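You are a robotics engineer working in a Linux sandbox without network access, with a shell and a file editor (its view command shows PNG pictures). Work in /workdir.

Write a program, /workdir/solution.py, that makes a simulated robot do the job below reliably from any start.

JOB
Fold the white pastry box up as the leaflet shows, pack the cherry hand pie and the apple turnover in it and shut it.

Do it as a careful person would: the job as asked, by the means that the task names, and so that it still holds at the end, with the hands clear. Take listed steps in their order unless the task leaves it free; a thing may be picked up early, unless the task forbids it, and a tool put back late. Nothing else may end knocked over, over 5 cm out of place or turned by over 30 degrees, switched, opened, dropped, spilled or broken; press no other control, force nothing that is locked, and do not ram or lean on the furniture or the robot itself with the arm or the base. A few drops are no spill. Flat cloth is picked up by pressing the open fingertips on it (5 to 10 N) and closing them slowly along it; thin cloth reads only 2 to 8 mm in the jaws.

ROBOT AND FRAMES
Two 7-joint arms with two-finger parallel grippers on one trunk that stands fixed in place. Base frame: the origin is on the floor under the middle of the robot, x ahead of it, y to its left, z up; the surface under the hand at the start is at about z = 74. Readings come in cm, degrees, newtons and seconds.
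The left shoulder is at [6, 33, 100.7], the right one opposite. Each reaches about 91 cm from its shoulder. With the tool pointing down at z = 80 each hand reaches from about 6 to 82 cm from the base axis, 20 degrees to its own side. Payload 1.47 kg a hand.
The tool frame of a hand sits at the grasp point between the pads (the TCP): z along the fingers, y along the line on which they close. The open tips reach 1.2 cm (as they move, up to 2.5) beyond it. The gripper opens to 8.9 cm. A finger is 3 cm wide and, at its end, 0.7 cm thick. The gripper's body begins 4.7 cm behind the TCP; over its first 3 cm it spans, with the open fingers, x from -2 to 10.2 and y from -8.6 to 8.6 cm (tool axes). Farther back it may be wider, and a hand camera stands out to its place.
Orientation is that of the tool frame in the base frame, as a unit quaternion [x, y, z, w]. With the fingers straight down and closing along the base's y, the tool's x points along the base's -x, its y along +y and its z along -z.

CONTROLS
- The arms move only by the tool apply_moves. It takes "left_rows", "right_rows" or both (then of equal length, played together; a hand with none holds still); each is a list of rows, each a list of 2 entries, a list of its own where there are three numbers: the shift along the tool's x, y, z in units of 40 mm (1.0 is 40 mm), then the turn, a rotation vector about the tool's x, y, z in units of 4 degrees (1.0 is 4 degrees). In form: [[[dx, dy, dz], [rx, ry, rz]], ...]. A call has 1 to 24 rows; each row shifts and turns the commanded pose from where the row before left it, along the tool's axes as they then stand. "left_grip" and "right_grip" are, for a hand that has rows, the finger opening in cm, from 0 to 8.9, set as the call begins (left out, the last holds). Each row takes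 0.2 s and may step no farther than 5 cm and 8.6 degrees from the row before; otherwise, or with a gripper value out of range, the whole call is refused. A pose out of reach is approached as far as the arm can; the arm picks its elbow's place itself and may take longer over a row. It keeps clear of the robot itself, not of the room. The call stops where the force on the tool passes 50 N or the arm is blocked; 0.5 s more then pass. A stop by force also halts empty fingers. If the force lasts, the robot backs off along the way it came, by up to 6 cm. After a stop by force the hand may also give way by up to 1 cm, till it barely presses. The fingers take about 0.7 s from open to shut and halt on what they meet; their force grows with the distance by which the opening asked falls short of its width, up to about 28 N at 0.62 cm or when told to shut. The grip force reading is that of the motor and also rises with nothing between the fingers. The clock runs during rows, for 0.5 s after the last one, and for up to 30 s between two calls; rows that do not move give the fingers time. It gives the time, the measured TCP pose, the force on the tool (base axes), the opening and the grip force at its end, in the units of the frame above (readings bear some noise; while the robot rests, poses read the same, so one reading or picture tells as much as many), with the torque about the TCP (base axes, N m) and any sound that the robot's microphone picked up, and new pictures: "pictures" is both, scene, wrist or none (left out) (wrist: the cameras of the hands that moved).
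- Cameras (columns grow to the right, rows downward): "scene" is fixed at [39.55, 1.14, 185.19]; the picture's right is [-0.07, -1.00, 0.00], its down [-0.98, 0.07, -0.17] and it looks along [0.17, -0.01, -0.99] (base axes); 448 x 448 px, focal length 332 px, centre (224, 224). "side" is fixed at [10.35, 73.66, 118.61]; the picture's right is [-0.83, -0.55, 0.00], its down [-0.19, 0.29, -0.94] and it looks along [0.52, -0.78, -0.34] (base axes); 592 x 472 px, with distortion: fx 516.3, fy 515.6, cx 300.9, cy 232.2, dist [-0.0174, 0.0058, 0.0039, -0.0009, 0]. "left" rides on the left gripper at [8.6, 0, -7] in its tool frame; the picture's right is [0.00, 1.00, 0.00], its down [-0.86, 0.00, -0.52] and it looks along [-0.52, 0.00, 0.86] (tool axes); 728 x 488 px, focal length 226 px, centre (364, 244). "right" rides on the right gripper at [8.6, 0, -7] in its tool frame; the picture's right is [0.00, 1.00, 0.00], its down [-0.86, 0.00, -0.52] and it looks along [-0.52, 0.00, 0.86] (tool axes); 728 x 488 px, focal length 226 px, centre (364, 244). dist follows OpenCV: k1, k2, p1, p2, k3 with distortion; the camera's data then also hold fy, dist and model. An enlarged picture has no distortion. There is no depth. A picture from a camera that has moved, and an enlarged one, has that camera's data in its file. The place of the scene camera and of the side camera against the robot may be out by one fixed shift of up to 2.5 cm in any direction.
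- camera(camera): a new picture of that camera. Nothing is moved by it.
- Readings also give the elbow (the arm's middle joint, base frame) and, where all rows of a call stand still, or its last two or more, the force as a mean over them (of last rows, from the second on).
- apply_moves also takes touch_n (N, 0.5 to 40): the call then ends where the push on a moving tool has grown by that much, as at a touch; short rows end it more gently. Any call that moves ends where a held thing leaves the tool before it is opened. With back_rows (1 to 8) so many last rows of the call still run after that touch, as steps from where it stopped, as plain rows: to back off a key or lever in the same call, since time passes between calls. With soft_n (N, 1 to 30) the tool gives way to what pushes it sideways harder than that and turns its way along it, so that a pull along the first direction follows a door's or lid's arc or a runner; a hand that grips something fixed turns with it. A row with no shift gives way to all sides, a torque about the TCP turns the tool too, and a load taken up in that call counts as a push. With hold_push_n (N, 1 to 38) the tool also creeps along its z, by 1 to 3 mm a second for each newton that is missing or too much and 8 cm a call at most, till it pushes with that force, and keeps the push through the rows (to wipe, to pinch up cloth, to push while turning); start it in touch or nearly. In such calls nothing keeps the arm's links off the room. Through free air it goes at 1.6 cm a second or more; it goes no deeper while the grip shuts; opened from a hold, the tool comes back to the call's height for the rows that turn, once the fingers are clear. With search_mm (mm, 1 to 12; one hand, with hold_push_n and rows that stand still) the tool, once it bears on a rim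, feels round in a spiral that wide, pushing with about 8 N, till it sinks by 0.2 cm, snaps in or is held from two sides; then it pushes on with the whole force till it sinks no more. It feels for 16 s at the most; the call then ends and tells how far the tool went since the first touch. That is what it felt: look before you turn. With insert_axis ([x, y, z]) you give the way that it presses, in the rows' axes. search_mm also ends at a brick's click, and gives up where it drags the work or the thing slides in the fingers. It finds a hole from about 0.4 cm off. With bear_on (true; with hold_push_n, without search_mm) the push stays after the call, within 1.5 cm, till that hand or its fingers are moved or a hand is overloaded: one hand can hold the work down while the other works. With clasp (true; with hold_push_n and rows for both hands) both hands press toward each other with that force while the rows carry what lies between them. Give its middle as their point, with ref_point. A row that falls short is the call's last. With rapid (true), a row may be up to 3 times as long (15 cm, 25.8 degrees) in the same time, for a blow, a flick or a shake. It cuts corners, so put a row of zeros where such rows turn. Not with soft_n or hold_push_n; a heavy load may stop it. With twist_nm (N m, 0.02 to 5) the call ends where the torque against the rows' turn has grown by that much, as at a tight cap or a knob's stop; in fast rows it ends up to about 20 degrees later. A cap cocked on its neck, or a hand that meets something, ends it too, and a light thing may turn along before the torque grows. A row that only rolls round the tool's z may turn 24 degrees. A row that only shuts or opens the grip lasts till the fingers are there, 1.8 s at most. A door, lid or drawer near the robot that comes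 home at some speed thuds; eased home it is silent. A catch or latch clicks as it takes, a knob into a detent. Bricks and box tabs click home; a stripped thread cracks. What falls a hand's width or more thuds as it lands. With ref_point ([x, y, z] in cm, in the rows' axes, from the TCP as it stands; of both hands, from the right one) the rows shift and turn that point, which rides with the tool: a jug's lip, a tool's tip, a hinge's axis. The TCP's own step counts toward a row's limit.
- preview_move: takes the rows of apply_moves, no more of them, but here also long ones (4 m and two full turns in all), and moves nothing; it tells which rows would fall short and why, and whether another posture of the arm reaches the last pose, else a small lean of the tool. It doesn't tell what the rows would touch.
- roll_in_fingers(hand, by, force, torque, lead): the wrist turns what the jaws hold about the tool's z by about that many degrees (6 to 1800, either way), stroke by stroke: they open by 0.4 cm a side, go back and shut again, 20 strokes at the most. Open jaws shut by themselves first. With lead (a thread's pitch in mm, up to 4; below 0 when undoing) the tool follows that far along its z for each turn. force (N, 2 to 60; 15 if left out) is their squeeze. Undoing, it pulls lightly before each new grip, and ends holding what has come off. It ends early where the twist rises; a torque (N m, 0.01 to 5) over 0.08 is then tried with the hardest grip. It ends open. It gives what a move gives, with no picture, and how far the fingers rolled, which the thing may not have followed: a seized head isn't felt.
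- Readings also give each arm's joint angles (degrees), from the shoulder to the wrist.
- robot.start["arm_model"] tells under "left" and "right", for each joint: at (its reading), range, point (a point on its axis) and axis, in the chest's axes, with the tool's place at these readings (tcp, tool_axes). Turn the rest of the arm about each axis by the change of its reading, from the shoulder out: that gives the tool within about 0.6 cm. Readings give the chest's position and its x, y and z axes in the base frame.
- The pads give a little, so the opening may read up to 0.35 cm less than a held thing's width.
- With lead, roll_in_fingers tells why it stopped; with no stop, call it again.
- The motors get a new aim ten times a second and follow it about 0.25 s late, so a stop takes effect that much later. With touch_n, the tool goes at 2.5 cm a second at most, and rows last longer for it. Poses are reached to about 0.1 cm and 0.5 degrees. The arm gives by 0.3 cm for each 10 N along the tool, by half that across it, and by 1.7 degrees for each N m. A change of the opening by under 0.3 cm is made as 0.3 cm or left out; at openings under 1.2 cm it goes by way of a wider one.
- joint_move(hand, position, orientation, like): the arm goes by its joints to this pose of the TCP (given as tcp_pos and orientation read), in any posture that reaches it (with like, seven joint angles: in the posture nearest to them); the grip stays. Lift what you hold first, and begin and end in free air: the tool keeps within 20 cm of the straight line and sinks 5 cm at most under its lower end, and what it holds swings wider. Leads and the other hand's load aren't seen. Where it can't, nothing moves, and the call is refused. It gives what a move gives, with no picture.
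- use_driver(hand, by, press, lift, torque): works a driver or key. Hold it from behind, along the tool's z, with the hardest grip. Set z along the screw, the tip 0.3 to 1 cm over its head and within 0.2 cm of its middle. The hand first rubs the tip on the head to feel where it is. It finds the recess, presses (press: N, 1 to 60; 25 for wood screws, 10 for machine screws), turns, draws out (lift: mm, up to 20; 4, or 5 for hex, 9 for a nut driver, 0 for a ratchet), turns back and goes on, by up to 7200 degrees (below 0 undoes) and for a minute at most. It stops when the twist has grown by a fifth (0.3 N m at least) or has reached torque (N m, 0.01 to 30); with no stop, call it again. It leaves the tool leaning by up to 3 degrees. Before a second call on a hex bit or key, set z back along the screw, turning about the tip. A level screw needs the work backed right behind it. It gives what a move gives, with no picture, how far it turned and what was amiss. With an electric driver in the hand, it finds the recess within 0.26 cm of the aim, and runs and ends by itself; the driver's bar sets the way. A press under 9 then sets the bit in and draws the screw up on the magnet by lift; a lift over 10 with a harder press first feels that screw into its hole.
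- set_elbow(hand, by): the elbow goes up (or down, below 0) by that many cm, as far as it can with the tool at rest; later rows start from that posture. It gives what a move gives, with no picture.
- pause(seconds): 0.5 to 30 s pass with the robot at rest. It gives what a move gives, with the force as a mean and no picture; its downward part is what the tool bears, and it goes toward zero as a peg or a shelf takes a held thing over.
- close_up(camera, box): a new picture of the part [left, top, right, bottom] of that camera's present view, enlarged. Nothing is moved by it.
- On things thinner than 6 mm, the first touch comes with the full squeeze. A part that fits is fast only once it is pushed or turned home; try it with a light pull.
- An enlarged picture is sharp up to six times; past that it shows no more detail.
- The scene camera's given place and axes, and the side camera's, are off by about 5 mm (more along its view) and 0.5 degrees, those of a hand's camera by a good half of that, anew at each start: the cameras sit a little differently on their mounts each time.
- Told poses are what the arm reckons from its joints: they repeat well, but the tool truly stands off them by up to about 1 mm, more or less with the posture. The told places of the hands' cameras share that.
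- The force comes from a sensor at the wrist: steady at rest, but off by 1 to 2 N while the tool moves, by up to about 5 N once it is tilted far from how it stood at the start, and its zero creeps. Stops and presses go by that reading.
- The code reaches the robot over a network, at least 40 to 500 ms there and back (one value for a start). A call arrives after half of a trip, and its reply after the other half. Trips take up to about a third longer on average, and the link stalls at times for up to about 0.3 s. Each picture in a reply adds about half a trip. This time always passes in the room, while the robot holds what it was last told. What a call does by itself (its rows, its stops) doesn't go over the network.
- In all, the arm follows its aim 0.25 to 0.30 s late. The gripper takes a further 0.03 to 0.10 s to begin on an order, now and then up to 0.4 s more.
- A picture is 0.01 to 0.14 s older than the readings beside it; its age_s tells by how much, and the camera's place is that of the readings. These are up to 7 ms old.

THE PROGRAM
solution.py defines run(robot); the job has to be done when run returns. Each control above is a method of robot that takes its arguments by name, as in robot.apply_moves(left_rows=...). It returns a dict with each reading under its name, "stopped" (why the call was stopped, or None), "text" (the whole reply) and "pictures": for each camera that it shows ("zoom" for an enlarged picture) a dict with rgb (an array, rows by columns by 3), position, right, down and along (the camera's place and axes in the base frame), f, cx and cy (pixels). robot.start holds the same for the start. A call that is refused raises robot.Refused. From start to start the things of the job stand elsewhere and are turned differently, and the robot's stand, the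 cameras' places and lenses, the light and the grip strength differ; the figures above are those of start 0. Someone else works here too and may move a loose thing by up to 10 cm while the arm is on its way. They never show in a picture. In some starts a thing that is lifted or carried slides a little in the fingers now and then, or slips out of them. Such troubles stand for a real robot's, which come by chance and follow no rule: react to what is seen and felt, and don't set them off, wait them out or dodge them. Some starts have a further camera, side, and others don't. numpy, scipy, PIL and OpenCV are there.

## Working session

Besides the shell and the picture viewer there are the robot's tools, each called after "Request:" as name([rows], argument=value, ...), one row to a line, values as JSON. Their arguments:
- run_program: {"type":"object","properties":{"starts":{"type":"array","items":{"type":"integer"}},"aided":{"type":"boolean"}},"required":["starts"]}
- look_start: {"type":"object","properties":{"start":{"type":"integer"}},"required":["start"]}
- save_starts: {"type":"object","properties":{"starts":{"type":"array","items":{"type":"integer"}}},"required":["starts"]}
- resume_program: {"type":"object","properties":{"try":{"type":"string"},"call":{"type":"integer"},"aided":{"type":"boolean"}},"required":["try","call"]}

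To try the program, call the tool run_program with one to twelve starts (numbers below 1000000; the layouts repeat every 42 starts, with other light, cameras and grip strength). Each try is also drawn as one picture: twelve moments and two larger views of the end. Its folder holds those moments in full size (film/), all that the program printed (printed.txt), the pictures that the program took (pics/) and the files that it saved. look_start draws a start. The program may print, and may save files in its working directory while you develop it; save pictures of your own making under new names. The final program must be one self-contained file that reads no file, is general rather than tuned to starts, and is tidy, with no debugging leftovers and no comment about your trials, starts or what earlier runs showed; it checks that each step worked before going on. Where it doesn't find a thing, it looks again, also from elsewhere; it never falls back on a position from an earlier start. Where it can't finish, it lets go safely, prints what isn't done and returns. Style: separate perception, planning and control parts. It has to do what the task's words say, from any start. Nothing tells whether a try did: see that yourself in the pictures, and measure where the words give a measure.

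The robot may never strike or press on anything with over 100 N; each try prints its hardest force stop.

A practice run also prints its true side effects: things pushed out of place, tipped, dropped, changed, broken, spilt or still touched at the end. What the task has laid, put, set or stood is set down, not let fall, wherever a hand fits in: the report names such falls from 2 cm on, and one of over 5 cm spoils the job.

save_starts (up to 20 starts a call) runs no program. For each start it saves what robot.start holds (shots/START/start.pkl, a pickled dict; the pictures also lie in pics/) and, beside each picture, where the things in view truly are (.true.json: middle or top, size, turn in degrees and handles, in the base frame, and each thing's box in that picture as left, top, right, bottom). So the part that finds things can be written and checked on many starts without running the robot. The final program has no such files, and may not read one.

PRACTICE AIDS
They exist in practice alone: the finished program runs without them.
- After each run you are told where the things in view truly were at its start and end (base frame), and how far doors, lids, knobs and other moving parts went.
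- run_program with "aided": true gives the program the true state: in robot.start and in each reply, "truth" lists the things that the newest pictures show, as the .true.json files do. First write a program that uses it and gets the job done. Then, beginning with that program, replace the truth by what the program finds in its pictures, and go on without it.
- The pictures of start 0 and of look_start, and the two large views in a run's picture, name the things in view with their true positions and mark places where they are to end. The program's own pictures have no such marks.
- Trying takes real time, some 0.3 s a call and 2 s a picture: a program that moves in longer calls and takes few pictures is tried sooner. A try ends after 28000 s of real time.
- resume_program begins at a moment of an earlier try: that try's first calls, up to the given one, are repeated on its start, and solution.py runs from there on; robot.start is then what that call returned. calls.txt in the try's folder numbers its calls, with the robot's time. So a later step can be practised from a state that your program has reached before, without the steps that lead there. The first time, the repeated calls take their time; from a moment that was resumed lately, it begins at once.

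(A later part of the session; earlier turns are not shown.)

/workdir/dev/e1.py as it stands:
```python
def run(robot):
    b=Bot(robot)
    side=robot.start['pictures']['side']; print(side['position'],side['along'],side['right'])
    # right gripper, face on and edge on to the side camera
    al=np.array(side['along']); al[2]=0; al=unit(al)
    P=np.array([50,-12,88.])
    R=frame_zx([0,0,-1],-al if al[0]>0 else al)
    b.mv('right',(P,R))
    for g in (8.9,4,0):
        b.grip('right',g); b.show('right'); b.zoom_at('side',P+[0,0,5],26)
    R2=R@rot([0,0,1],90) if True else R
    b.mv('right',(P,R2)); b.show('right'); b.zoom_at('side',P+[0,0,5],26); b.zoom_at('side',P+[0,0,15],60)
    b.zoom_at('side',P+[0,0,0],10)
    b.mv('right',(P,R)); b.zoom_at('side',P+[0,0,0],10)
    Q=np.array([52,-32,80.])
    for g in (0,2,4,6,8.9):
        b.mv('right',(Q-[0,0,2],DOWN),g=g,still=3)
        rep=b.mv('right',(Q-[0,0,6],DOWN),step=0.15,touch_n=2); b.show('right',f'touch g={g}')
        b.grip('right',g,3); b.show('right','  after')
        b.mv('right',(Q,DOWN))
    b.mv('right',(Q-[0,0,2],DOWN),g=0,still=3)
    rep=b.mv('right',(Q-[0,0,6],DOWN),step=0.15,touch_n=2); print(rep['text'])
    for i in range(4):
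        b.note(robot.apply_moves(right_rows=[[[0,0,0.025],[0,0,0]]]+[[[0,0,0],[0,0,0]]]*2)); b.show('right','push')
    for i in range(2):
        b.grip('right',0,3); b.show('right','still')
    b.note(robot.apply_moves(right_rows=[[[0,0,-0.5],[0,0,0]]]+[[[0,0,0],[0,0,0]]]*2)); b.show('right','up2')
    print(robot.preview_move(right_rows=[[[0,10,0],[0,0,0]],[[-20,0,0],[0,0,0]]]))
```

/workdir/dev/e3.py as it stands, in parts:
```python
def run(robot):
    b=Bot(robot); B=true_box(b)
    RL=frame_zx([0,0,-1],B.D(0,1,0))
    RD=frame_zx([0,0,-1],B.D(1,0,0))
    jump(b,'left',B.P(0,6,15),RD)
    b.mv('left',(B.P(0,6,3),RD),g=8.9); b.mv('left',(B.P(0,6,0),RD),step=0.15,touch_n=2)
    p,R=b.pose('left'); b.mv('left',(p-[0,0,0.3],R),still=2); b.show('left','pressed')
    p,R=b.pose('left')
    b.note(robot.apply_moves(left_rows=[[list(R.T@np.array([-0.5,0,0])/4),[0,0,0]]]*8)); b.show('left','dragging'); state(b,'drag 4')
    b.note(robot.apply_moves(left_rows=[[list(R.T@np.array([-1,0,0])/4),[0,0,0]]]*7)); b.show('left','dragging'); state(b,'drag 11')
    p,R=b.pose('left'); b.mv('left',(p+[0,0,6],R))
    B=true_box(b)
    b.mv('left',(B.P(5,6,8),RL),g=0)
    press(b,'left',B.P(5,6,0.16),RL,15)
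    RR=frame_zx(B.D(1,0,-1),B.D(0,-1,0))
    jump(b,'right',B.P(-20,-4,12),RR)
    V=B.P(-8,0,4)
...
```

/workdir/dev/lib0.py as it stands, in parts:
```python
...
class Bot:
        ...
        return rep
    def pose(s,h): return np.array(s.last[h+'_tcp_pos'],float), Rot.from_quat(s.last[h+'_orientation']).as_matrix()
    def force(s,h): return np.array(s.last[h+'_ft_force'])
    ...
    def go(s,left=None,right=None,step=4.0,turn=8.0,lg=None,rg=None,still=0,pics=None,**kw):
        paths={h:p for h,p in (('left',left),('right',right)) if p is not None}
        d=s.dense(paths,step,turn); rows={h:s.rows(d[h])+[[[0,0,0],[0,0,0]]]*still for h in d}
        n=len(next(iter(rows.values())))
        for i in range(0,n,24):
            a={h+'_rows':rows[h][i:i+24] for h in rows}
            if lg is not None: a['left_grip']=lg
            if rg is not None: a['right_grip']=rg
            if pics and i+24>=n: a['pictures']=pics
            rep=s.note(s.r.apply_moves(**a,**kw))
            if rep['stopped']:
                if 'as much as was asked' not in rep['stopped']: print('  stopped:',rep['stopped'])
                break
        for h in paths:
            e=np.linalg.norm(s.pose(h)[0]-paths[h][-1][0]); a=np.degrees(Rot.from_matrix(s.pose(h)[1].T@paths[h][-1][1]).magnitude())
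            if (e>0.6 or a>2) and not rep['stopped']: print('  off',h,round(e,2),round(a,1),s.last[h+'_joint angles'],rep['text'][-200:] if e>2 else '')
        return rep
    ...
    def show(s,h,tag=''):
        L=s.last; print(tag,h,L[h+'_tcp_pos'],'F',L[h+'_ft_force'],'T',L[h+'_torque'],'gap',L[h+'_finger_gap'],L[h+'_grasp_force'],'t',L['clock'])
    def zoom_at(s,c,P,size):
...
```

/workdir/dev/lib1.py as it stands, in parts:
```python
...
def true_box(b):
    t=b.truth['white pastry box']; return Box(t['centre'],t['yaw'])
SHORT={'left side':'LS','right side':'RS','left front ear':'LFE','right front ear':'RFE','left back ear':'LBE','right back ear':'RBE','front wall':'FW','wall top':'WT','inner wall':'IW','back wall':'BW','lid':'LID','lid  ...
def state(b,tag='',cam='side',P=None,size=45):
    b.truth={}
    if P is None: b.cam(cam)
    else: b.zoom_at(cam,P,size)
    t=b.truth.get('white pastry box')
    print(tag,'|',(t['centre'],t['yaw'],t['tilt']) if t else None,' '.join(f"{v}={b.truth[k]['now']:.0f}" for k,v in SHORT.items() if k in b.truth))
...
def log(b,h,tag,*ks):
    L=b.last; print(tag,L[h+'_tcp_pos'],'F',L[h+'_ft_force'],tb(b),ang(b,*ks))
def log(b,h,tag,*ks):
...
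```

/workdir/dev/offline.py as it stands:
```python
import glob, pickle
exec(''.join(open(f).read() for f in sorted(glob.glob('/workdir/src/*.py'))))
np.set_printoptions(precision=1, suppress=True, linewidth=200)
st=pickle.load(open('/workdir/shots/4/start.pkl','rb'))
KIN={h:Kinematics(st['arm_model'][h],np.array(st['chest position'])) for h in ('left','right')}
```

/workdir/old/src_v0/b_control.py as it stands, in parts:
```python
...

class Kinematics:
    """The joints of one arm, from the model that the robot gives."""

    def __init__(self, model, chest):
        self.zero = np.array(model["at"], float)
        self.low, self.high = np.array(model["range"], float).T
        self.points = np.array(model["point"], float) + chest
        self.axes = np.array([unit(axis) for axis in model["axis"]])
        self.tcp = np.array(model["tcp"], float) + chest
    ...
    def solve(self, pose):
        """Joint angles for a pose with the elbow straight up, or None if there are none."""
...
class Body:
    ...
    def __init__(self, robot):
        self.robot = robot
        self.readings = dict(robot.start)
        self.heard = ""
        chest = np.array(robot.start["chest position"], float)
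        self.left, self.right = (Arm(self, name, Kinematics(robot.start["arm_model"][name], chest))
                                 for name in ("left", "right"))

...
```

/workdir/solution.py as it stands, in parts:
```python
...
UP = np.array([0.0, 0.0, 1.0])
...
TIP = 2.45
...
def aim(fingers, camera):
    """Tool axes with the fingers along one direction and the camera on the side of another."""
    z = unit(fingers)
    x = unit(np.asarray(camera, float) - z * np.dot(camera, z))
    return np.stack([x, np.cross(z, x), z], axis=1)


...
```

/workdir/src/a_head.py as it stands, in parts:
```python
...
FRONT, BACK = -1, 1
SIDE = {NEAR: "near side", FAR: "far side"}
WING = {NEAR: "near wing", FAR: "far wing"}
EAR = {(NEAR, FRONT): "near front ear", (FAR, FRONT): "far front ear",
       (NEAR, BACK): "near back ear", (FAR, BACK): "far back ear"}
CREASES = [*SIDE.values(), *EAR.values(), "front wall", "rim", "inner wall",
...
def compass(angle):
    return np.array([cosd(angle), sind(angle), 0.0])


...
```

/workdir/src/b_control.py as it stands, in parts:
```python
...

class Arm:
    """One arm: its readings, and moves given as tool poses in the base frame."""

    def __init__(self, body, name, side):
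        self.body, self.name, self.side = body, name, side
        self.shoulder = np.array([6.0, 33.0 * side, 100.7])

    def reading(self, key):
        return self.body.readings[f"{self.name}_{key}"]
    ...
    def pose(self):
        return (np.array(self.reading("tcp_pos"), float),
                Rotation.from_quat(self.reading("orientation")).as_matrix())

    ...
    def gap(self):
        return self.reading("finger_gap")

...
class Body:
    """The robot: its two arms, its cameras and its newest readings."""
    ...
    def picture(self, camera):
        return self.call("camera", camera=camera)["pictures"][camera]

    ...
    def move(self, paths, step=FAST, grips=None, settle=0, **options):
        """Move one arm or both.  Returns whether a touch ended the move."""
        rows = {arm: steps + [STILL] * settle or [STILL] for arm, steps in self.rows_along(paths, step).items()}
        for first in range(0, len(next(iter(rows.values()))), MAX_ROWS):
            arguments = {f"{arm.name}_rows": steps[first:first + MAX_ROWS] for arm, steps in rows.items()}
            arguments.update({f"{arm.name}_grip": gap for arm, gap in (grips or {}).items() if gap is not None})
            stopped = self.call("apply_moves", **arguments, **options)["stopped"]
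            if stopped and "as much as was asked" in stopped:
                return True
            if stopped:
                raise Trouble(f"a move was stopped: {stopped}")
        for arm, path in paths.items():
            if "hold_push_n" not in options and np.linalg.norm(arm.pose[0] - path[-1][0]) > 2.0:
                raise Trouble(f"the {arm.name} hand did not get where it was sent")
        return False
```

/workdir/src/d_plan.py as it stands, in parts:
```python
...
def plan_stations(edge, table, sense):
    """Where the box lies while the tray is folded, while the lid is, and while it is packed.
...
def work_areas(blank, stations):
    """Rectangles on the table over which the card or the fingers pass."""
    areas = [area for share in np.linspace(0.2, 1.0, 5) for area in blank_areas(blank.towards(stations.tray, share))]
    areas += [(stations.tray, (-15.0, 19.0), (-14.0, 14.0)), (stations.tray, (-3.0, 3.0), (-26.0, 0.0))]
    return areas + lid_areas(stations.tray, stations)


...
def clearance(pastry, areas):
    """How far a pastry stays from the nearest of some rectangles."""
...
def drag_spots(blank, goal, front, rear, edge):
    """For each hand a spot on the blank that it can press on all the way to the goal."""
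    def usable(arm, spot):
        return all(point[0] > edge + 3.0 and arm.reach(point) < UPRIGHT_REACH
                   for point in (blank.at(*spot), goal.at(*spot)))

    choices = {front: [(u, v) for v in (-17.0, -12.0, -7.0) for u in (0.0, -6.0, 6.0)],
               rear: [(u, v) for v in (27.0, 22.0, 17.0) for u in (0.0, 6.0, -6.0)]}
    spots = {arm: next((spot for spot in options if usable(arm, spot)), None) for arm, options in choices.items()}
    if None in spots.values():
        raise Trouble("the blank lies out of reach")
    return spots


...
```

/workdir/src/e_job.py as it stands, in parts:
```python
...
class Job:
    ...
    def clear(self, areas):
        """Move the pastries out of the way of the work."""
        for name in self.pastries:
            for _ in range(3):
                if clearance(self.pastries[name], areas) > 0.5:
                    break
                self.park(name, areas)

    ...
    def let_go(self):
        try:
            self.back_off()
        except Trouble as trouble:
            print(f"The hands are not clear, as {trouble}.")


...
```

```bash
            self.press(self.front, pose_at(self.box.at(0.0, -13.0), aim(leaning(-self.box.v, 15.0), self.box.u)), 15.0)
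            box, top = self.box, 42.0 + 8.0 * attempt
            grip, upward = side_grip(box)

            def tipped(first, last):
                return [swung(grip, box.at(0.0, -HALF_V, CARD / 2), np.cross(box.v, UP), angle)
                        for angle in sweep(first, last, 4.0)]

            self.rear.move(self.rear.route(shifted(grip, 5.0 * upward), self.table + 12.0), grip=4.0)
            self.rear.move(grip, 1.5)
            self.rear.stay(grip=0.0)
            self.rear.move(tipped(0.0, top), STEADY, settle=3)
            self.rear.move(tipped(top, 12.0), 1.5)
            self.holder = None
            self.front.shift(box.along(0.0, -4.0, 9.0))
            self.rear.move(tipped(12.0, 0.0), 1.5)
            self.rear.stay(grip=3.0)
            self.rear.shift(7.0 * upward)
            self.expect({"front wall": 14.0})
            self.look()

        def lift(attempt):
            self.hold(self.rear)
            box, start = self.box, self.angle("front wall")
            self.front.travel(shifted(front_wall_pose(box, start), -2.0 * box.v), self.table + 14.0)
            self.front.move([front_wall_pose(box, angle) for angle in sweep(start, 90.0, 5.0)], STEADY,
                            settle=2 + 10 * attempt)
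            self.front.shift(box.along(0.0, -9.0, 2.0), 2.0)
            self.expect({"front wall": 44.0})
            self.look()

        self.repeat(crease, lambda: self.angle("front wall") > 8.0, "the front wall stays flat")
        self.repeat(lift, lambda: self.angle("front wall") > 33.0, "the front wall does not stay up")

    def lock_inner_wall(self):
        def bend(attempt):
            """Pinch the inner wall and turn it against the front wall."""
            self.hold(self.rear)
            box, arm = self.box, self.front
            front, start = self.angle("front wall") + 3.0, self.angle("rim") + self.angle("inner wall")

            def turning(first, last, count):
                return [inner_wall_grip(box, *angles) for angles in np.linspace(first, last, count)]

            arm.move(arm.route(inner_wall_grip(box, front, start, 11.0), self.table + 16.0), grip=4.5)
            arm.move(inner_wall_grip(box, front, start), 1.5)
            arm.stay(grip=0.0)
            arm.move(turning((front, start), (25.0, 95.0), 14), 1.0, settle=10 + 10 * attempt)
            arm.move(turning((25.0, 95.0), (40.0, 45.0), 6), 1.0)
            arm.stay(grip=4.0)
            arm.move(inner_wall_grip(box, 40.0, 45.0, 10.0), 2.0)
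            self.expect({"front wall": 44.0, "rim": 0.0, "inner wall": 40.0})
            self.look()

        def roll(_):
            """Roll the inner wall over the ears with one hand and press its tabs home with the other."""
            self.hold(self.rear)
            box, arm, clicks = self.box, self.front, self.body.clicks
            arm.travel(jaw_pose(box, 1, -17.0, 7.2, 5.0, 25.0), self.table + 16.0, grip=5.0)
            over = ((-9.0, 7.6, 25.0), (-6.6, 7.0, 25.0), (-5.8, 6.0, 25.0), (-5.5, 5.0, 22.0),
                    (-5.2, 4.0, 15.0), (-5.0, 3.0, 10.0), (-5.0, 2.3, 5.0))
            arm.move([jaw_pose(box, 1, v, w, 5.0, tilt) for v, w, tilt in over], SLOW)
            for gap, v, w in ((4.0, -9.7, 2.0), (3.0, -9.5, 1.8), (2.0, -9.4, 1.6), (1.3, -9.3, 1.3)):
                arm.move(jaw_pose(box, -1, v, w, gap), 0.5, grip=gap, settle=1)
            arm.move(jaw_pose(box, -1, -9.3, 1.5, 1.3, u=5.5), 1.0)
            arm.move(jaw_pose(box, -1, -9.15, 1.5, 0.75, u=5.5), SLOW, grip=0.75, settle=2)
            self.holder = None
            pusher = aim(leaning(box.along(-0.6, 0.8), 25.0), box.v)
            self.rear.move(self.rear.route(pose_at(box.at(-5.0, -8.7, 7.0), pusher), self.table + 12.0))
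            self.rear.shift(-1.8 * UP, 0.15, touch_n=3.0)
            for _ in range(12):
                if self.body.clicks >= clicks + 2 or self.rear.force[2] > 32.0:
                    break
                self.rear.shift(-0.3 * UP, 0.15, settle=1)
            self.rear.shift(box.along(0.0, 2.0, 6.0), 2.0)
            arm.stay(grip=3.0)
            arm.shift(8.0 * UP)
            if self.body.clicks > clicks:
                self.expect({"front wall": 90.0, "rim": 90.0, "inner wall": 90.0, SIDE[NEAR]: 90.0, SIDE[FAR]: 90.0,
                             EAR[NEAR, FRONT]: 90.0, EAR[FAR, FRONT]: 90.0})
            else:
                self.expect({"front wall": 52.0, "rim": 28.0, "inner wall": 76.0})
            self.look()

        self.repeat(bend, lambda: self.angle("rim") + self.angle("inner wall") > 28.0, "the inner wall stays straight")
        self.repeat(roll, lambda: self.angle("front wall") > 82.0, "the tabs do not click home")

    # ----- the lid -----

    def carry(self, station):
        """Slide the box to a station by its front wall."""
        def slide(_):
            if self.holder:
                self.look(*self.body.arms)
            box, arm = self.box, self.front
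            self.rear.move(self.rear.route(look_pose(max(box, station, key=lambda place: place.origin @ box.v),
                                                     24.0, 33.0), self.table + 33.0))
            arm.move(arm.route(shifted(tray_grip(box), 5.0 * UP), self.table + 12.0), grip=4.0)
            arm.move(tray_grip(box), 2.0)
            arm.stay(grip=0.0)
            arm.move(tray_grip(station), 1.5)
            arm.stay(grip=3.0)
            arm.shift(6.0 * UP)
            self.box = box.towards(station)
            self.look()

        self.repeat(slide, lambda: self.lies_at(station), "the box does not slide")

    def raise_back_wall(self):
        def lift(attempt):
            self.hold(self.front)
            box, arm, start = self.box, self.rear, max(0.0, self.angle("back wall") - 4.0)
            arm.travel(shifted(lid_lift_pose(box, start), box.along(-1.0, 2.8)), self.table + 16.0)
            arm.move([lid_lift_pose(box, slope) for slope in sweep(start, 92.0, 3.5)], STEADY, settle=15 + 20 * attempt)
            arm.move([lid_lift_pose(box, slope) for slope in sweep(92.0, 35.0, 6.0)], 1.5)
            arm.shift(box.along(-3.0, 5.0))
            self.expect({"back wall": 27.0})
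            self.look()

        for side in (NEAR, FAR):
            self.repeat(lambda attempt: self.fold_ear(side, BACK, 168.0, 94.0, 10 + 15 * attempt),
                        lambda: self.angle(EAR[side, BACK]) > 88.0, f"the {EAR[side, BACK]} does not stay in")
        self.carry(self.stations.lid)
        self.repeat(lift, lambda: self.angle("back wall") > 17.0, "the back wall falls flat again")

    def fold_lid_panel(self, crease, pose, outward, u, top, rest, dwell):
        """Lay the lid flat with one hand, its panel's edge onto the other's blade, and sweep that panel over."""
        if self.holder:
            self.look(*self.body.arms)
        box, slope = self.box, self.angle("back wall")
        start = max(26.0, self.angle(crease) - 10.0)
        self.front.move(self.front.route(lid_press_pose(box, slope + 15.0, u), self.table + 16.0))
        if slope > 14.0:
            self.front.move([lid_press_pose(box, angle, u) for angle in sweep(slope + 15.0, 14.0, 8.0)], STEADY)
        self.rear.travel(shifted(pose(box, start), 2.5 * outward + 0.3 * UP), self.table + 14.0)
        self.rear.move(pose(box, start), 1.0)
        self.front.move([lid_press_pose(box, angle, u) for angle in sweep(14.0, 3.0, 4.0)], 0.4)
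        self.front.bear(15.0)
        self.rear.move([pose(box, angle) for angle in sweep(start, top, 6.0)], 1.0, settle=dwell)
        self.rear.move([pose(box, angle) for angle in sweep(top, rest - 25.0, 10.0)], 1.5)
        self.rear.shift(1.5 * outward + 13.0 * UP)
        self.front.move([lid_press_pose(box, angle, u) for angle in sweep(8.0, 40.0, 8.0)], STEADY)
        self.expect({crease: rest, "back wall": 0.75 * slope})
        self.look()

    def fold_lid(self):
        def fold_wing(side):
            self.repeat(lambda attempt: self.fold_lid_panel(WING[side], lambda box, angle: wing_pose(box, side, angle),
                                                            side * self.box.u, -2.0 * side, 172.0, 95.0, 8 + 15 * attempt),
                        lambda: self.angle(WING[side]) > 87.0, f"the {WING[side]} does not stay up")

        fold_wing(FAR)
        self.repeat(lambda attempt: self.fold_lid_panel("flap", flap_pose, self.box.v, 0.0, 108.0 + 10.0 * attempt, 60.0, 4),
                    lambda: self.angle("flap") > 48.0, "the flap does not stay up")
        fold_wing(NEAR)

    def swing_lid(self, lid):
        """Push the lid over the tray, with the front hand keeping the tray from sliding."""
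        box, arm = self.box, self.rear
        back, start = self.angle("back wall"), self.angle("lid")
        stop = backstop_pose(box, FRONT)
        self.front.travel(shifted(stop, -1.5 * box.v), self.table + 14.0)
        self.front.move(stop, SLOW)
        if back + start < 45.0:
            slope = back + 0.75 * start
            arm.travel(shifted(lid_end_pose(box, slope - 2.0), 5.0 * box.v), self.table + 22.0)
            path = [lid_end_pose(box, angle) for angle in sweep(slope - 2.0, 45.0, 4.0)]
            path += [lid_face_pose(box, angle, 3.0, 14.6, 40.0) for angle in sweep(50.0, 90.0, 4.0)]
            start = 3.0
        else:
            arm.travel(shifted(lid_face_pose(box, back, start, 12.0, 40.0), 3.0 * box.v), self.table + 30.0)
            path = [lid_face_pose(box, angle, start, 12.0, 40.0) for angle in sweep(back, 90.0, 4.0)]
        path += [lid_face_pose(box, 90.0, angle, 12.0, np.interp(angle, [0.0, 60.0], [40.0, 20.0]))
                 for angle in sweep(start, lid, 3.0)]
        arm.move(path, 1.2, settle=2)

    def stand_lid(self):
        def crease(attempt):
            self.swing_lid(70.0)
            box = self.box
            self.rear.stay(5 + 15 * attempt)
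            way = np.linspace((90.0, 70.0, 20.0), (40.0, 30.0, 40.0), 10)
            self.rear.move([lid_face_pose(box, back, lid, 12.0, tilt) for back, lid, tilt in way], 1.5)
            self.rear.shift(4.0 * box.v)
            self.front.shift(-1.5 * box.v)
            self.expect({"back wall": 48.0, "lid": 40.0})
            self.look()

        self.repeat(crease, lambda: self.angle("back wall") + self.angle("lid") > 60.0, "the lid does not stay up")
        self.carry(self.stations.packing)

    # ----- the pastries -----

    def hand_for(self, pastry):
        return min(self.body.arms, key=lambda arm: arm.reach(pastry.centre))

    def spot(self, name, arm):
        """Look for a pastry from where a hand is, and then from elsewhere."""
        pastry = self.eyes.pastry(name, arm, self.pastries[name].centre)
        for y in (27.0, 15.0, 40.0):
            if pastry:
                break
            self.body.move({hand: hand.route(survey_pose(hand, y), 108.0) for hand in self.body.arms})
            pastry = self.eyes.pastries(self.table).get(name)
        if not pastry:
            raise Trouble(f"the {name} is not to be seen")
        self.pastries[name] = pastry
        return pastry

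    def safe_height(self):
        return self.table + (33.0 if self.angle("back wall") > 30.0 else 16.0)

    def pick(self, name, twist):
        """Take a pastry up gently, drawing it into reach first.  Returns the hand that holds it."""
        for _ in range(8):
            pastry = self.pastries[name]
            arm = self.hand_for(pastry)
            if arm.reach(pastry.centre) > UPRIGHT_REACH:
                arm.move(arm.route(peer_pose(arm, pastry.centre), self.safe_height()), grip=3.0)
                if np.linalg.norm(self.spot(name, arm).centre - pastry.centre) < 3.0:
                    self.rake(arm, name)
                continue
            arm.move(arm.route(shifted(pastry_grip(arm, pastry, twist(arm)), 10.0 * UP), self.safe_height()), grip=7.2)
            if np.linalg.norm(self.spot(name, arm).centre - pastry.centre) > 2.5:
                continue
            grip = pastry_grip(arm, self.pastries[name], arm.twist(*arm.pose))
            arm.move(arm.glide(arm.pose, shifted(grip, 3.0 * UP)), 2.5)
            if not arm.move(grip, SLOW, touch_n=2.5) and self.close_gently(arm):
                return arm
            arm.stay(grip=7.2)
            arm.shift(10.0 * UP)
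        raise Trouble(f"the {name} cannot be taken up")

    def rake(self, arm, name):
        pastry = self.pastries[name]
        start, end = rake_path(arm, pastry)
        arm.move(arm.route(shifted(start, 3.0 * UP), self.table + 8.0))
        if not arm.move(start, SLOW, touch_n=2.5):
            arm.move(end, 1.0)
            self.pastries[name] = Pastry(pastry.centre + 0.8 * (end[0] - start[0]), pastry.direction)
        arm.move([shifted(arm.pose, 1.5 * unit(start[0] - end[0]) + height * UP) for height in (0.5, 8.0)], 2.0)

    @staticmethod
    def close_gently(arm):
        """Close the jaws in small steps till they just bear.  Returns whether they hold something."""
        for gap in np.arange(5.8, 3.5, -0.3):
            arm.stay(2, grip=float(gap))
            if gap < 5.3 and arm.squeeze > 1.4:
                return True
        return False

    def set_down(self, arm, name, points, low, direction, floor):
        """Carry the held pastry along some points and lay it down.  Only the first `low` points lie low."""
        position, axes = arm.pose
        turned = arm.glide((position, axes), (level(points[low - 1]) + position[2] * UP, aim(-UP, direction)))
        stops = [level(point) + position[2] * UP for point in points]
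        path = [(position + 1.2 * UP, axes)]
        length = np.cumsum([0.0] + [np.linalg.norm(b - a) for a, b in zip(stops[:low - 1], stops[1:low])])
        for share, (_, attitude) in zip(np.arange(1, len(turned) + 1) / len(turned), turned):
            place = [np.interp(share * length[-1], length, column) for column in np.transpose(stops[:low])]
            path.append((place + (1.2 if low > 1 else 7.0) * UP, attitude))
        if low < len(points):
            path += [(stop + 7.0 * UP, turned[-1][1]) for stop in stops[low - 1:]]
        try:
            arm.move(path, 2.0)
            arm.move((stops[-1] + floor * UP, turned[-1][1]), 1.0)
        except Trouble as trouble:
            print(f"The {name} was not carried all the way, as {trouble}.")
            if arm.squeeze > 0.8:
                arm.move((level(arm.pose[0]) + (position[2] + CARD) * UP, arm.pose[1]), SLOW, touch_n=2.5)
        arm.stay(2, grip=arm.gap + 1.0)
        self.pastries[name] = Pastry(level(arm.pose[0]) + self.table * UP, arm.pose[1][:, 0])
        arm.shift(11.0 * UP, 2.5)
        self.spot(name, arm)

    def park(self, name, areas):
        arm = self.pick(name, lambda hand: 0.0)
        spot = parking_spot(arm, self.pastries[name], areas + blank_areas(self.box), self.edge)
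        direction = pastry_grip(arm, spot, arm.twist(*arm.pose))[1][:, 0]
        self.set_down(arm, name, [arm.pose[0], spot.centre], 2, direction, 0.05)

    def packed(self, name):
        pastry = self.pastries[name]
        u, v, _ = self.box.local(pastry.centre + np.outer([-4.5, 4.5], pastry.direction)).T
        return max(np.abs(u).max(), np.abs(v).max()) < 7.8

    def pack(self, name):
        def put_in(_):
            box = self.box
            taken = [box.local(self.pastries[other].centre)[0] for other in self.pastries
                     if other != name and self.packed(other)]
            from_behind = box.local(self.pastries[name].centre)[1] > 0.0
            slot = box.at(SLOT_U * (-np.sign(taken[0]) if taken else 1 if from_behind else -1), SLOT_V)
            arm = self.hand_for(self.pastries[name])
            aside = self.other(arm)
            aside.move(aside.route(survey_pose(aside, 45.0), self.safe_height()))
            arm = self.pick(name, lambda hand: hand.twist(slot, aim(-UP, -box.v)))
            self.set_down(arm, name, *way_into(box, arm.pose[0], slot), -box.v, CARD + 0.05)

        self.repeat(put_in, lambda: self.packed(name), f"the {name} is not in the box", 4)

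    # ----- shutting -----

    def is_shut(self):
        return self.angle("back wall") > 80.0 and self.angle("lid") > 85.0

    def shut(self):
        def tuck(_):
            self.look(*self.body.arms)
            self.carry(self.stations.packing)
            box = self.box
            self.swing_lid(66.0)
            self.front.shift(box.along(0.0, -4.0, 10.0))
            self.front.move(tuck_pose(box, 62.0, 40.0))
            self.front.move([tuck_pose(box, 66.0, flap) for flap in sweep(50.0, 72.0, 4.0)], SLOW)
            stop = backstop_pose(box, BACK)
            self.rear.move([shifted(self.rear.pose, box.along(0.0, 4.0, 4.0)), shifted(stop, box.along(0.0, 2.0, 8.0)),
                            shifted(stop, 2.0 * box.v)])
            self.rear.move(stop, 0.5)
            way = ((66.0, 90.0), (68.0, 104.0), (76.0, 104.0), (81.0, 100.0), (81.0, 88.0))
            self.front.move([tuck_pose(box, lid, flap) for lid, flap in way], 0.3, settle=1)
            self.front.shift(box.along(0.0, -2.0, 0.2), 0.5)
            self.rear.shift(box.along(0.0, 6.0, 8.0))
            self.front.shift(box.along(0.0, -3.0, 9.0))
            self.front.move([pose_at(box.at(0.0, -6.0, height), aim(-UP, -box.v)) for height in (14.0, 10.0)])
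            self.front.move(pose_at(box.at(0.0, -6.0, 5.3), aim(-UP, -box.v)), 0.3, touch_n=8.0)
            self.expect({"back wall": 88.0, "lid": 92.0, "flap": 87.0})
            self.look()

        self.repeat(tuck, self.is_shut, "the lid does not stay shut")

    def let_go(self):
        try:
            self.back_off()
        except Trouble as trouble:
            print(f"The hands are not clear, as {trouble}.")


def run(robot):
    job = Job(robot)
    for index, (_, step) in enumerate(job.steps):
        try:
            step()
        except Trouble as trouble:
            job.let_go()
            print(f"Stopped, as {trouble}. Not done: {'; '.join(name for name, _ in job.steps[index:])}.")
            return
    print("The box is folded, packed and shut.")
EOF
```

```text
(no output)
```

```bash
cd /workdir && df -h . | tail -1 && cat > dev/dbg.py <<'EOF'
# ---------------- development aids ----------------
import pickle, time
np.set_printoptions(precision=1, suppress=True, linewidth=200)
SHORT={'near side':'NS','far side':'FS','near front ear':'NFE','far front ear':'FFE','near back ear':'NBE','far back ear':'FBE','front wall':'FW','rim':'WT','inner wall':'IW','back wall':'BW','lid':'LID','flap':'FL','near wing':'NW','far wing':'FWG'}
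TRUTH={}; FRESH=set(); NCALL=[0]; RECORD=[]; NPIC=[0]; JOB=[None]; STATES={}
def _note(rep):
    if rep.get('truth'): FRESH.clear()
    for t in rep.get('truth',[]) or []:
        k=t['name'].replace('white pastry box ',''); TRUTH[k]=t; FRESH.add(k)
_call=Body.call
def _dcall(self,control,**a):
    NCALL[0]+=1
    rep=_call(self,control,**a); _note(rep)
    if control=='camera':
        NPIC[0]+=1; rep['pictures'][a['camera']]['n']=NPIC[0]
    for line in rep.get('text','').split('\n'):
        if any(w in line for w in ('thud','heard','out of reach')): print('  !!',NCALL[0],line[:150].replace('approached as far as the arm can',''))
    return rep
Body.call=_dcall
def truth_name(crease,sense):
    n={'rim':'wall top','flap':'lid flap'}.get(crease,crease).replace('wing','lid wing')
    return n.replace('near','left' if sense>0 else 'right').replace('far','right' if sense>0 else 'left')
def true_box(prior=None,fresh=None):
    t=TRUTH['white pastry box']; b=Box([*t['centre'][:2],74.0],t['yaw']+90,prior and prior.angles)
    for c in CREASES:
        k=truth_name(c,b.sense)
        if k in (fresh if fresh is not None else TRUTH) and 'now' in TRUTH[k]: b.angles[c]=TRUTH[k]['now']
    return b
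def show(b,ref=None):
    return f"({b.origin[0]:.1f},{b.origin[1]:.1f},{b.heading:.0f}) "+' '.join(f"{SHORT[c]}={b.angles[c]:.0f}" for c in CREASES if abs(b.angles[c]-(ref.angles[c] if ref else 0))>2.5)
def true_pastry(name):
    t=TRUTH[name]; return Pastry(np.array([*t['centre'][:2],74.0]),compass(t['yaw']))
def record(kind,pics,**more):
    RECORD.append(dict(kind=kind,call=NCALL[0],pics=[p['n'] for p in pics],truth={k:dict(v) for k,v in TRUTH.items()},readings={k:v for k,v in JOB[0].body.readings.items() if k not in('pictures','truth','text','arm_model')},**more))
    pickle.dump(RECORD,open('record.pkl','wb'))
def plain(b): return (b.origin.tolist(),b.heading,dict(b.angles))
LAST=[None]
class TrueEyes:
    def __init__(self,body): self.body=body
    def shots(self,cams):
        fresh=set(); pics=[]
        for c in cams: pics.append(self.body.picture(c)); fresh|=FRESH
        return pics,fresh
    def view(self,arm):
        p,_=self.shots([arm.name]); record('view',p); return p[0]
    def survey(self,table):
        p,f=self.shots(['left','right','scene']); record('survey',p)
        return true_box(),{n:true_pastry(n) for n in (PIE,TURNOVER) if n in TRUTH}
    def pastries(self,table): return self.survey(table)[1]
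    def calibrate(self,box,views): return true_box()
    def measure(self,box,arms):
        p,f=self.shots([a.name for a in arms]); b=true_box(box,f); record('measure',p,expected=plain(box),fresh=f)
        print(f"[{NCALL[0]}] {self.body.readings['clock']:.0f}s {show(b,LAST[0])}"); LAST[0]=b; return b
    def search(self,box): return None
    def pastry(self,name,arm,near):
        p,f=self.shots([arm.name]); record('pastry',p,name=name); return true_pastry(name) if name in f else None
def dev_run(robot,first=0,last=99,state=None,eyes=None):
    global Eyes
    if eyes: Eyes=eyes
    _note(robot.start); job=JOB[0]=Job(robot)
    if state:
        job.box=Box(*state['box']); job.edge=state['edge']; job.front,job.rear=job.body.arms[::-job.box.sense]
        job.stations=plan_stations(job.edge,job.table,job.box.sense); job.holder=state['holder'] and getattr(job.body,state['holder'])
        job.pastries={n:Pastry(*map(np.array,p)) for n,p in state['pastries'].items()}; NCALL[0]=state['call']
        if state.get('mounts'): job.eyes.mounts={k:np.array(v) for k,v in state['mounts'].items()}
    for i,(name,step) in list(enumerate(job.steps))[first:last+1]:
        if job.box:
            STATES[i]=dict(call=NCALL[0],box=plain(job.box),edge=job.edge,holder=job.holder and job.holder.name,pastries={n:(p.centre.tolist(),p.direction.tolist()) for n,p in job.pastries.items()},mounts={k:v.tolist() for k,v in getattr(job.eyes,'mounts',{}).items()})
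            pickle.dump(STATES,open('states.pkl','wb'))
        print(f"== {i} {name} @{NCALL[0]}"+(f" edge {job.edge:.1f} table {job.table:.2f}" if i==1 else ''))
        try: step()
        except Trouble as t:
            job.let_go(); print('STOPPED',t); return
    print('DONE')
EOF
cat > dev/dry.py <<'EOF'
"""Dry run: a fake robot that follows rows exactly and checks every pose against the arm model."""
import sys, glob, pickle, re
src=''.join(open(f).read() for f in sorted(glob.glob('/workdir/src/*.py')))
exec(src)
old=open('/workdir/old/src_v0/b_control.py').read(); exec(old[old.index('class Kinematics'):old.index('class Arm')])
np.set_printoptions(precision=0, suppress=True, linewidth=200)
st=pickle.load(open('/workdir/shots/4/start.pkl','rb'))
KIN={h:Kinematics(st['arm_model'][h],np.array(st['chest position'])) for h in ('left','right')}
class Fake:
    class Refused(Exception): pass
    def __init__(s,edge):
        s.edge=edge; s.t=0; s.calls=0; s.step=''; s.bad={}; s.pics=0; s.force=0
        s.pose={h:(np.array([42,20.0*k,104]),aim(-UP,-AHEAD)) for h,k in (('left',1),('right',-1))}; s.gap={'left':8.9,'right':8.9}; s.q={h:KIN[h].solve(s.pose[h]) for h in KIN}
        s.start=s.read()
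    def read(s,stopped=None,text=''):
        r={'stopped':stopped,'text':text,'clock':s.t}
        for h in KIN:
            r.update({h+'_tcp_pos':s.pose[h][0],h+'_orientation':Rotation.from_matrix(s.pose[h][1]).as_quat(),h+'_ft_force':[0,0,0],h+'_finger_gap':s.gap[h],h+'_grasp_force':2.0 if 3.5<s.gap[h]<4.7 else 0,h+'_joint angles':s.q[h]})
        return r
    def flag(s,h,what): s.bad.setdefault((s.step,h,what),[]).append(np.round(s.pose[h][0]))
    def apply_moves(s,**a):
        s.calls+=1; n=0; stop=None
        for h in KIN:
            if h+'_grip' in a: s.gap[h]=a[h+'_grip']
            rows=a.get(h+'_rows',[]); assert len(rows)<=24; n=max(n,len(rows))
            for i,(d,r) in enumerate(rows):
                p,R=s.pose[h]; assert np.linalg.norm(d)*4<=5 and np.linalg.norm(r)*4<=8.6
                s.pose[h]=(p+R@np.array(d)*4,R@Rotation.from_rotvec(np.radians(r)*4).as_matrix())
                tip=s.pose[h][0]+TIP*s.pose[h][1][:,2]
                if 'touch_n' in a and s.step.startswith('finding') and tip[2]<74 and tip[0]+1.5>s.edge:
                    stop='as much as was asked'; s.pose[h]=(s.pose[h][0]+(AHEAD*(s.edge-tip[0]-1.5) if abs(d[0])>0.01 else 0),s.pose[h][1]); break
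                if (np.any(d) or np.any(r)) and (i%2 or i==len(rows)-1):
                    q=KIN[h].solve(s.pose[h])
                    if q is None: s.flag(h,'no IK')
                    else:
                        s.q[h]=q
                        if q[3]>163: s.flag(h,'elbow folded')
                        if q[3]<32: s.flag(h,'stretched')
                        if abs(q[6])>160 or abs(q[4])>160: s.flag(h,'wrist')
                    cam=s.pose[h][0]+s.pose[h][1]@[10.2,0,-5.5]
                    if cam[2]<76.3 and cam[0]>s.edge-1: s.flag(h,'camera low')
                    if tip[2]<73.95 and tip[0]>s.edge-1.4: s.flag(h,'tip under table')
        w=[s.pose[h][0]-15*s.pose[h][1][:,2] for h in KIN]
        if np.linalg.norm(w[0]-w[1])<15: s.flag('left','hands close')
        s.t+=0.2*n+0.8
        return s.read(stop,'heard: click, click' if s.step.startswith('locking') and n==3 and a.get('left_rows',a.get('right_rows'))[0][0][2]>0.01 else '')
class Eyes:
    def __init__(s,body): s.body=body
    def view(s,arm): s.body.robot.pics+=1
    def survey(s,t): return Box(*SC['box']),dict(SC['pastries'])
    def calibrate(s,b,v): return b
    def measure(s,b,arms): s.body.robot.pics+=len(arms); return Box(b.origin,b.heading,b.angles)
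    def pastry(s,name,arm,near): s.body.robot.pics+=1; return JOB.pastries[name]
import json
EDGES=[37,41,40,39,36.5,37,32,32,32,42,30,35,32,32,38,37,41,35,27,33]
for sn in sys.argv[1:]:
    T={}
    for f in glob.glob(f'/workdir/shots/{sn}/pics/*.true.json'):
        for t in json.load(open(f))['things']: T[t['name']]=t
    b=T['white pastry box']; SC=dict(box=([*b['centre'][:2],74],b['yaw']+90),pastries={n:Pastry(np.array([*T[n]['centre'][:2],74.0]),compass(T[n]['yaw'])) for n in (PIE,TURNOVER)})
    rb=Fake(EDGES[int(sn)]); JOB=Job(rb); times=[]; p0=dict(SC['pastries'])
    for name,step in JOB.steps:
        rb.step=name; t0=rb.t
        try: step()
        except Trouble as t: print('TROUBLE',name,t); break
        times.append(round(rb.t-t0))
        if name.startswith('laying'): parked={n[:5]:(p0[n].centre[:2],p.centre[:2],round(clearance(p,work_areas(JOB.box,JOB.stations)),1)) for n,p in JOB.pastries.items() if np.linalg.norm(p.centre-p0[n].centre)>1}
    print(f"start {sn} e={rb.edge} t={rb.t:.0f} calls {rb.calls} pics {rb.pics} {times} parked {parked}")
    for k,v in rb.bad.items(): print('    ',k,len(v),v[0],v[-1])
EOF
python3 dev/dry.py 4 18 9
```

```text
/dev/vda        252G  1.8G   80G   3% /
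start 4 e=36.5 t=672 calls 271 pics 60 [40, 13, 84, 66, 56, 48, 85, 97, 58, 29, 43, 52] parked {}
     ('finding the blank and the pastries', 'right', 'elbow folded') 13 [ 25. -17.  92.] [ 30. -16.  75.]
     ('turning the ears in', 'right', 'elbow folded') 1 [ 34. -19.  79.] [ 34. -19.  79.]
     ('locking the inner wall', 'left', 'hands close') 1 [47. -3. 77.] [47. -3. 77.]
     ('raising the back wall', 'left', 'elbow folded') 14 [34. 15. 91.] [32. 14. 92.]
     ("folding the lid's wings and flap", 'left', 'no IK') 5 [64. 10. 88.] [64. 10. 77.]
     ("folding the lid's wings and flap", 'left', 'elbow folded') 3 [29. 10. 88.] [29. 10. 78.]
     ('standing the lid up', 'right', 'camera low') 5 [ 47. -31.  78.] [ 46. -31.  78.]
     ('packing the apple turnover', 'right', 'stretched') 1 [ 73. -26. 107.] [ 73. -26. 107.]
     ('packing the apple turnover', 'right', 'no IK') 1 [ 72. -26. 107.] [ 72. -26. 107.]
     ('shutting the box', 'right', 'camera low') 4 [ 49. -10.  78.] [49. -9. 78.]
start 18 e=27 t=663 calls 266 pics 59 [40, 12, 84, 66, 56, 48, 88, 97, 61, 29, 31, 52] parked {}
     ('finding the blank and the pastries', 'right', 'elbow folded') 20 [ 25. -17.  92.] [ 28. -16.  84.]
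     ("laying the blank at the table's edge", 'right', 'elbow folded') 5 [ 33. -23.  84.] [ 34. -23.  77.]
     ('turning the ears in', 'left', 'elbow folded') 19 [28. 19. 89.] [31. 20. 87.]
     ('locking the inner wall', 'left', 'hands close') 1 [38. 19. 82.] [38. 19. 82.]
     ('locking the inner wall', 'right', 'wrist') 9 [32. 16. 86.] [32. 15. 84.]
     ('raising the back wall', 'right', 'elbow folded') 4 [26.  1. 92.] [23.  1. 92.]
     ('raising the back wall', 'right', 'no IK') 21 [23. -2. 79.] [21. -0. 85.]
     ('raising the back wall', 'right', 'wrist') 3 [24. 13. 93.] [24. 12. 92.]
     ('standing the lid up', 'left', 'camera low') 5 [37. 45. 78.] [37. 45. 78.]
     ('shutting the box', 'left', 'camera low') 4 [39. 10. 78.] [40.  9. 78.]
start 9 e=42 t=699 calls 285 pics 62 [45, 36, 84, 66, 56, 48, 85, 97, 58, 42, 30, 52] parked {'apple': (array([ 57., -18.]), array([ 67., -32.]), np.float64(2.7))}
     ('finding the blank and the pastries', 'right', 'elbow folded') 13 [ 25. -17.  92.] [ 30. -16.  75.]
     ('locking the inner wall', 'left', 'hands close') 1 [53. -3. 77.] [53. -3. 77.]
     ('raising the back wall', 'left', 'elbow folded') 16 [35. 16. 91.] [33. 15. 92.]
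     ("folding the lid's wings and flap", 'left', 'no IK') 5 [65. 11. 88.] [65. 11. 77.]
     ("folding the lid's wings and flap", 'left', 'elbow folded') 4 [30. 11. 88.] [30. 11. 77.]
     ('standing the lid up', 'right', 'camera low') 5 [ 47. -29.  78.] [ 47. -29.  78.]
     ('packing the cherry hand pie', 'left', 'no IK') 1 [ 71.  44. 107.] [ 71.  44. 107.]
     ('shutting the box', 'right', 'camera low') 4 [ 52. -10.  78.] [52. -9. 78.]
```

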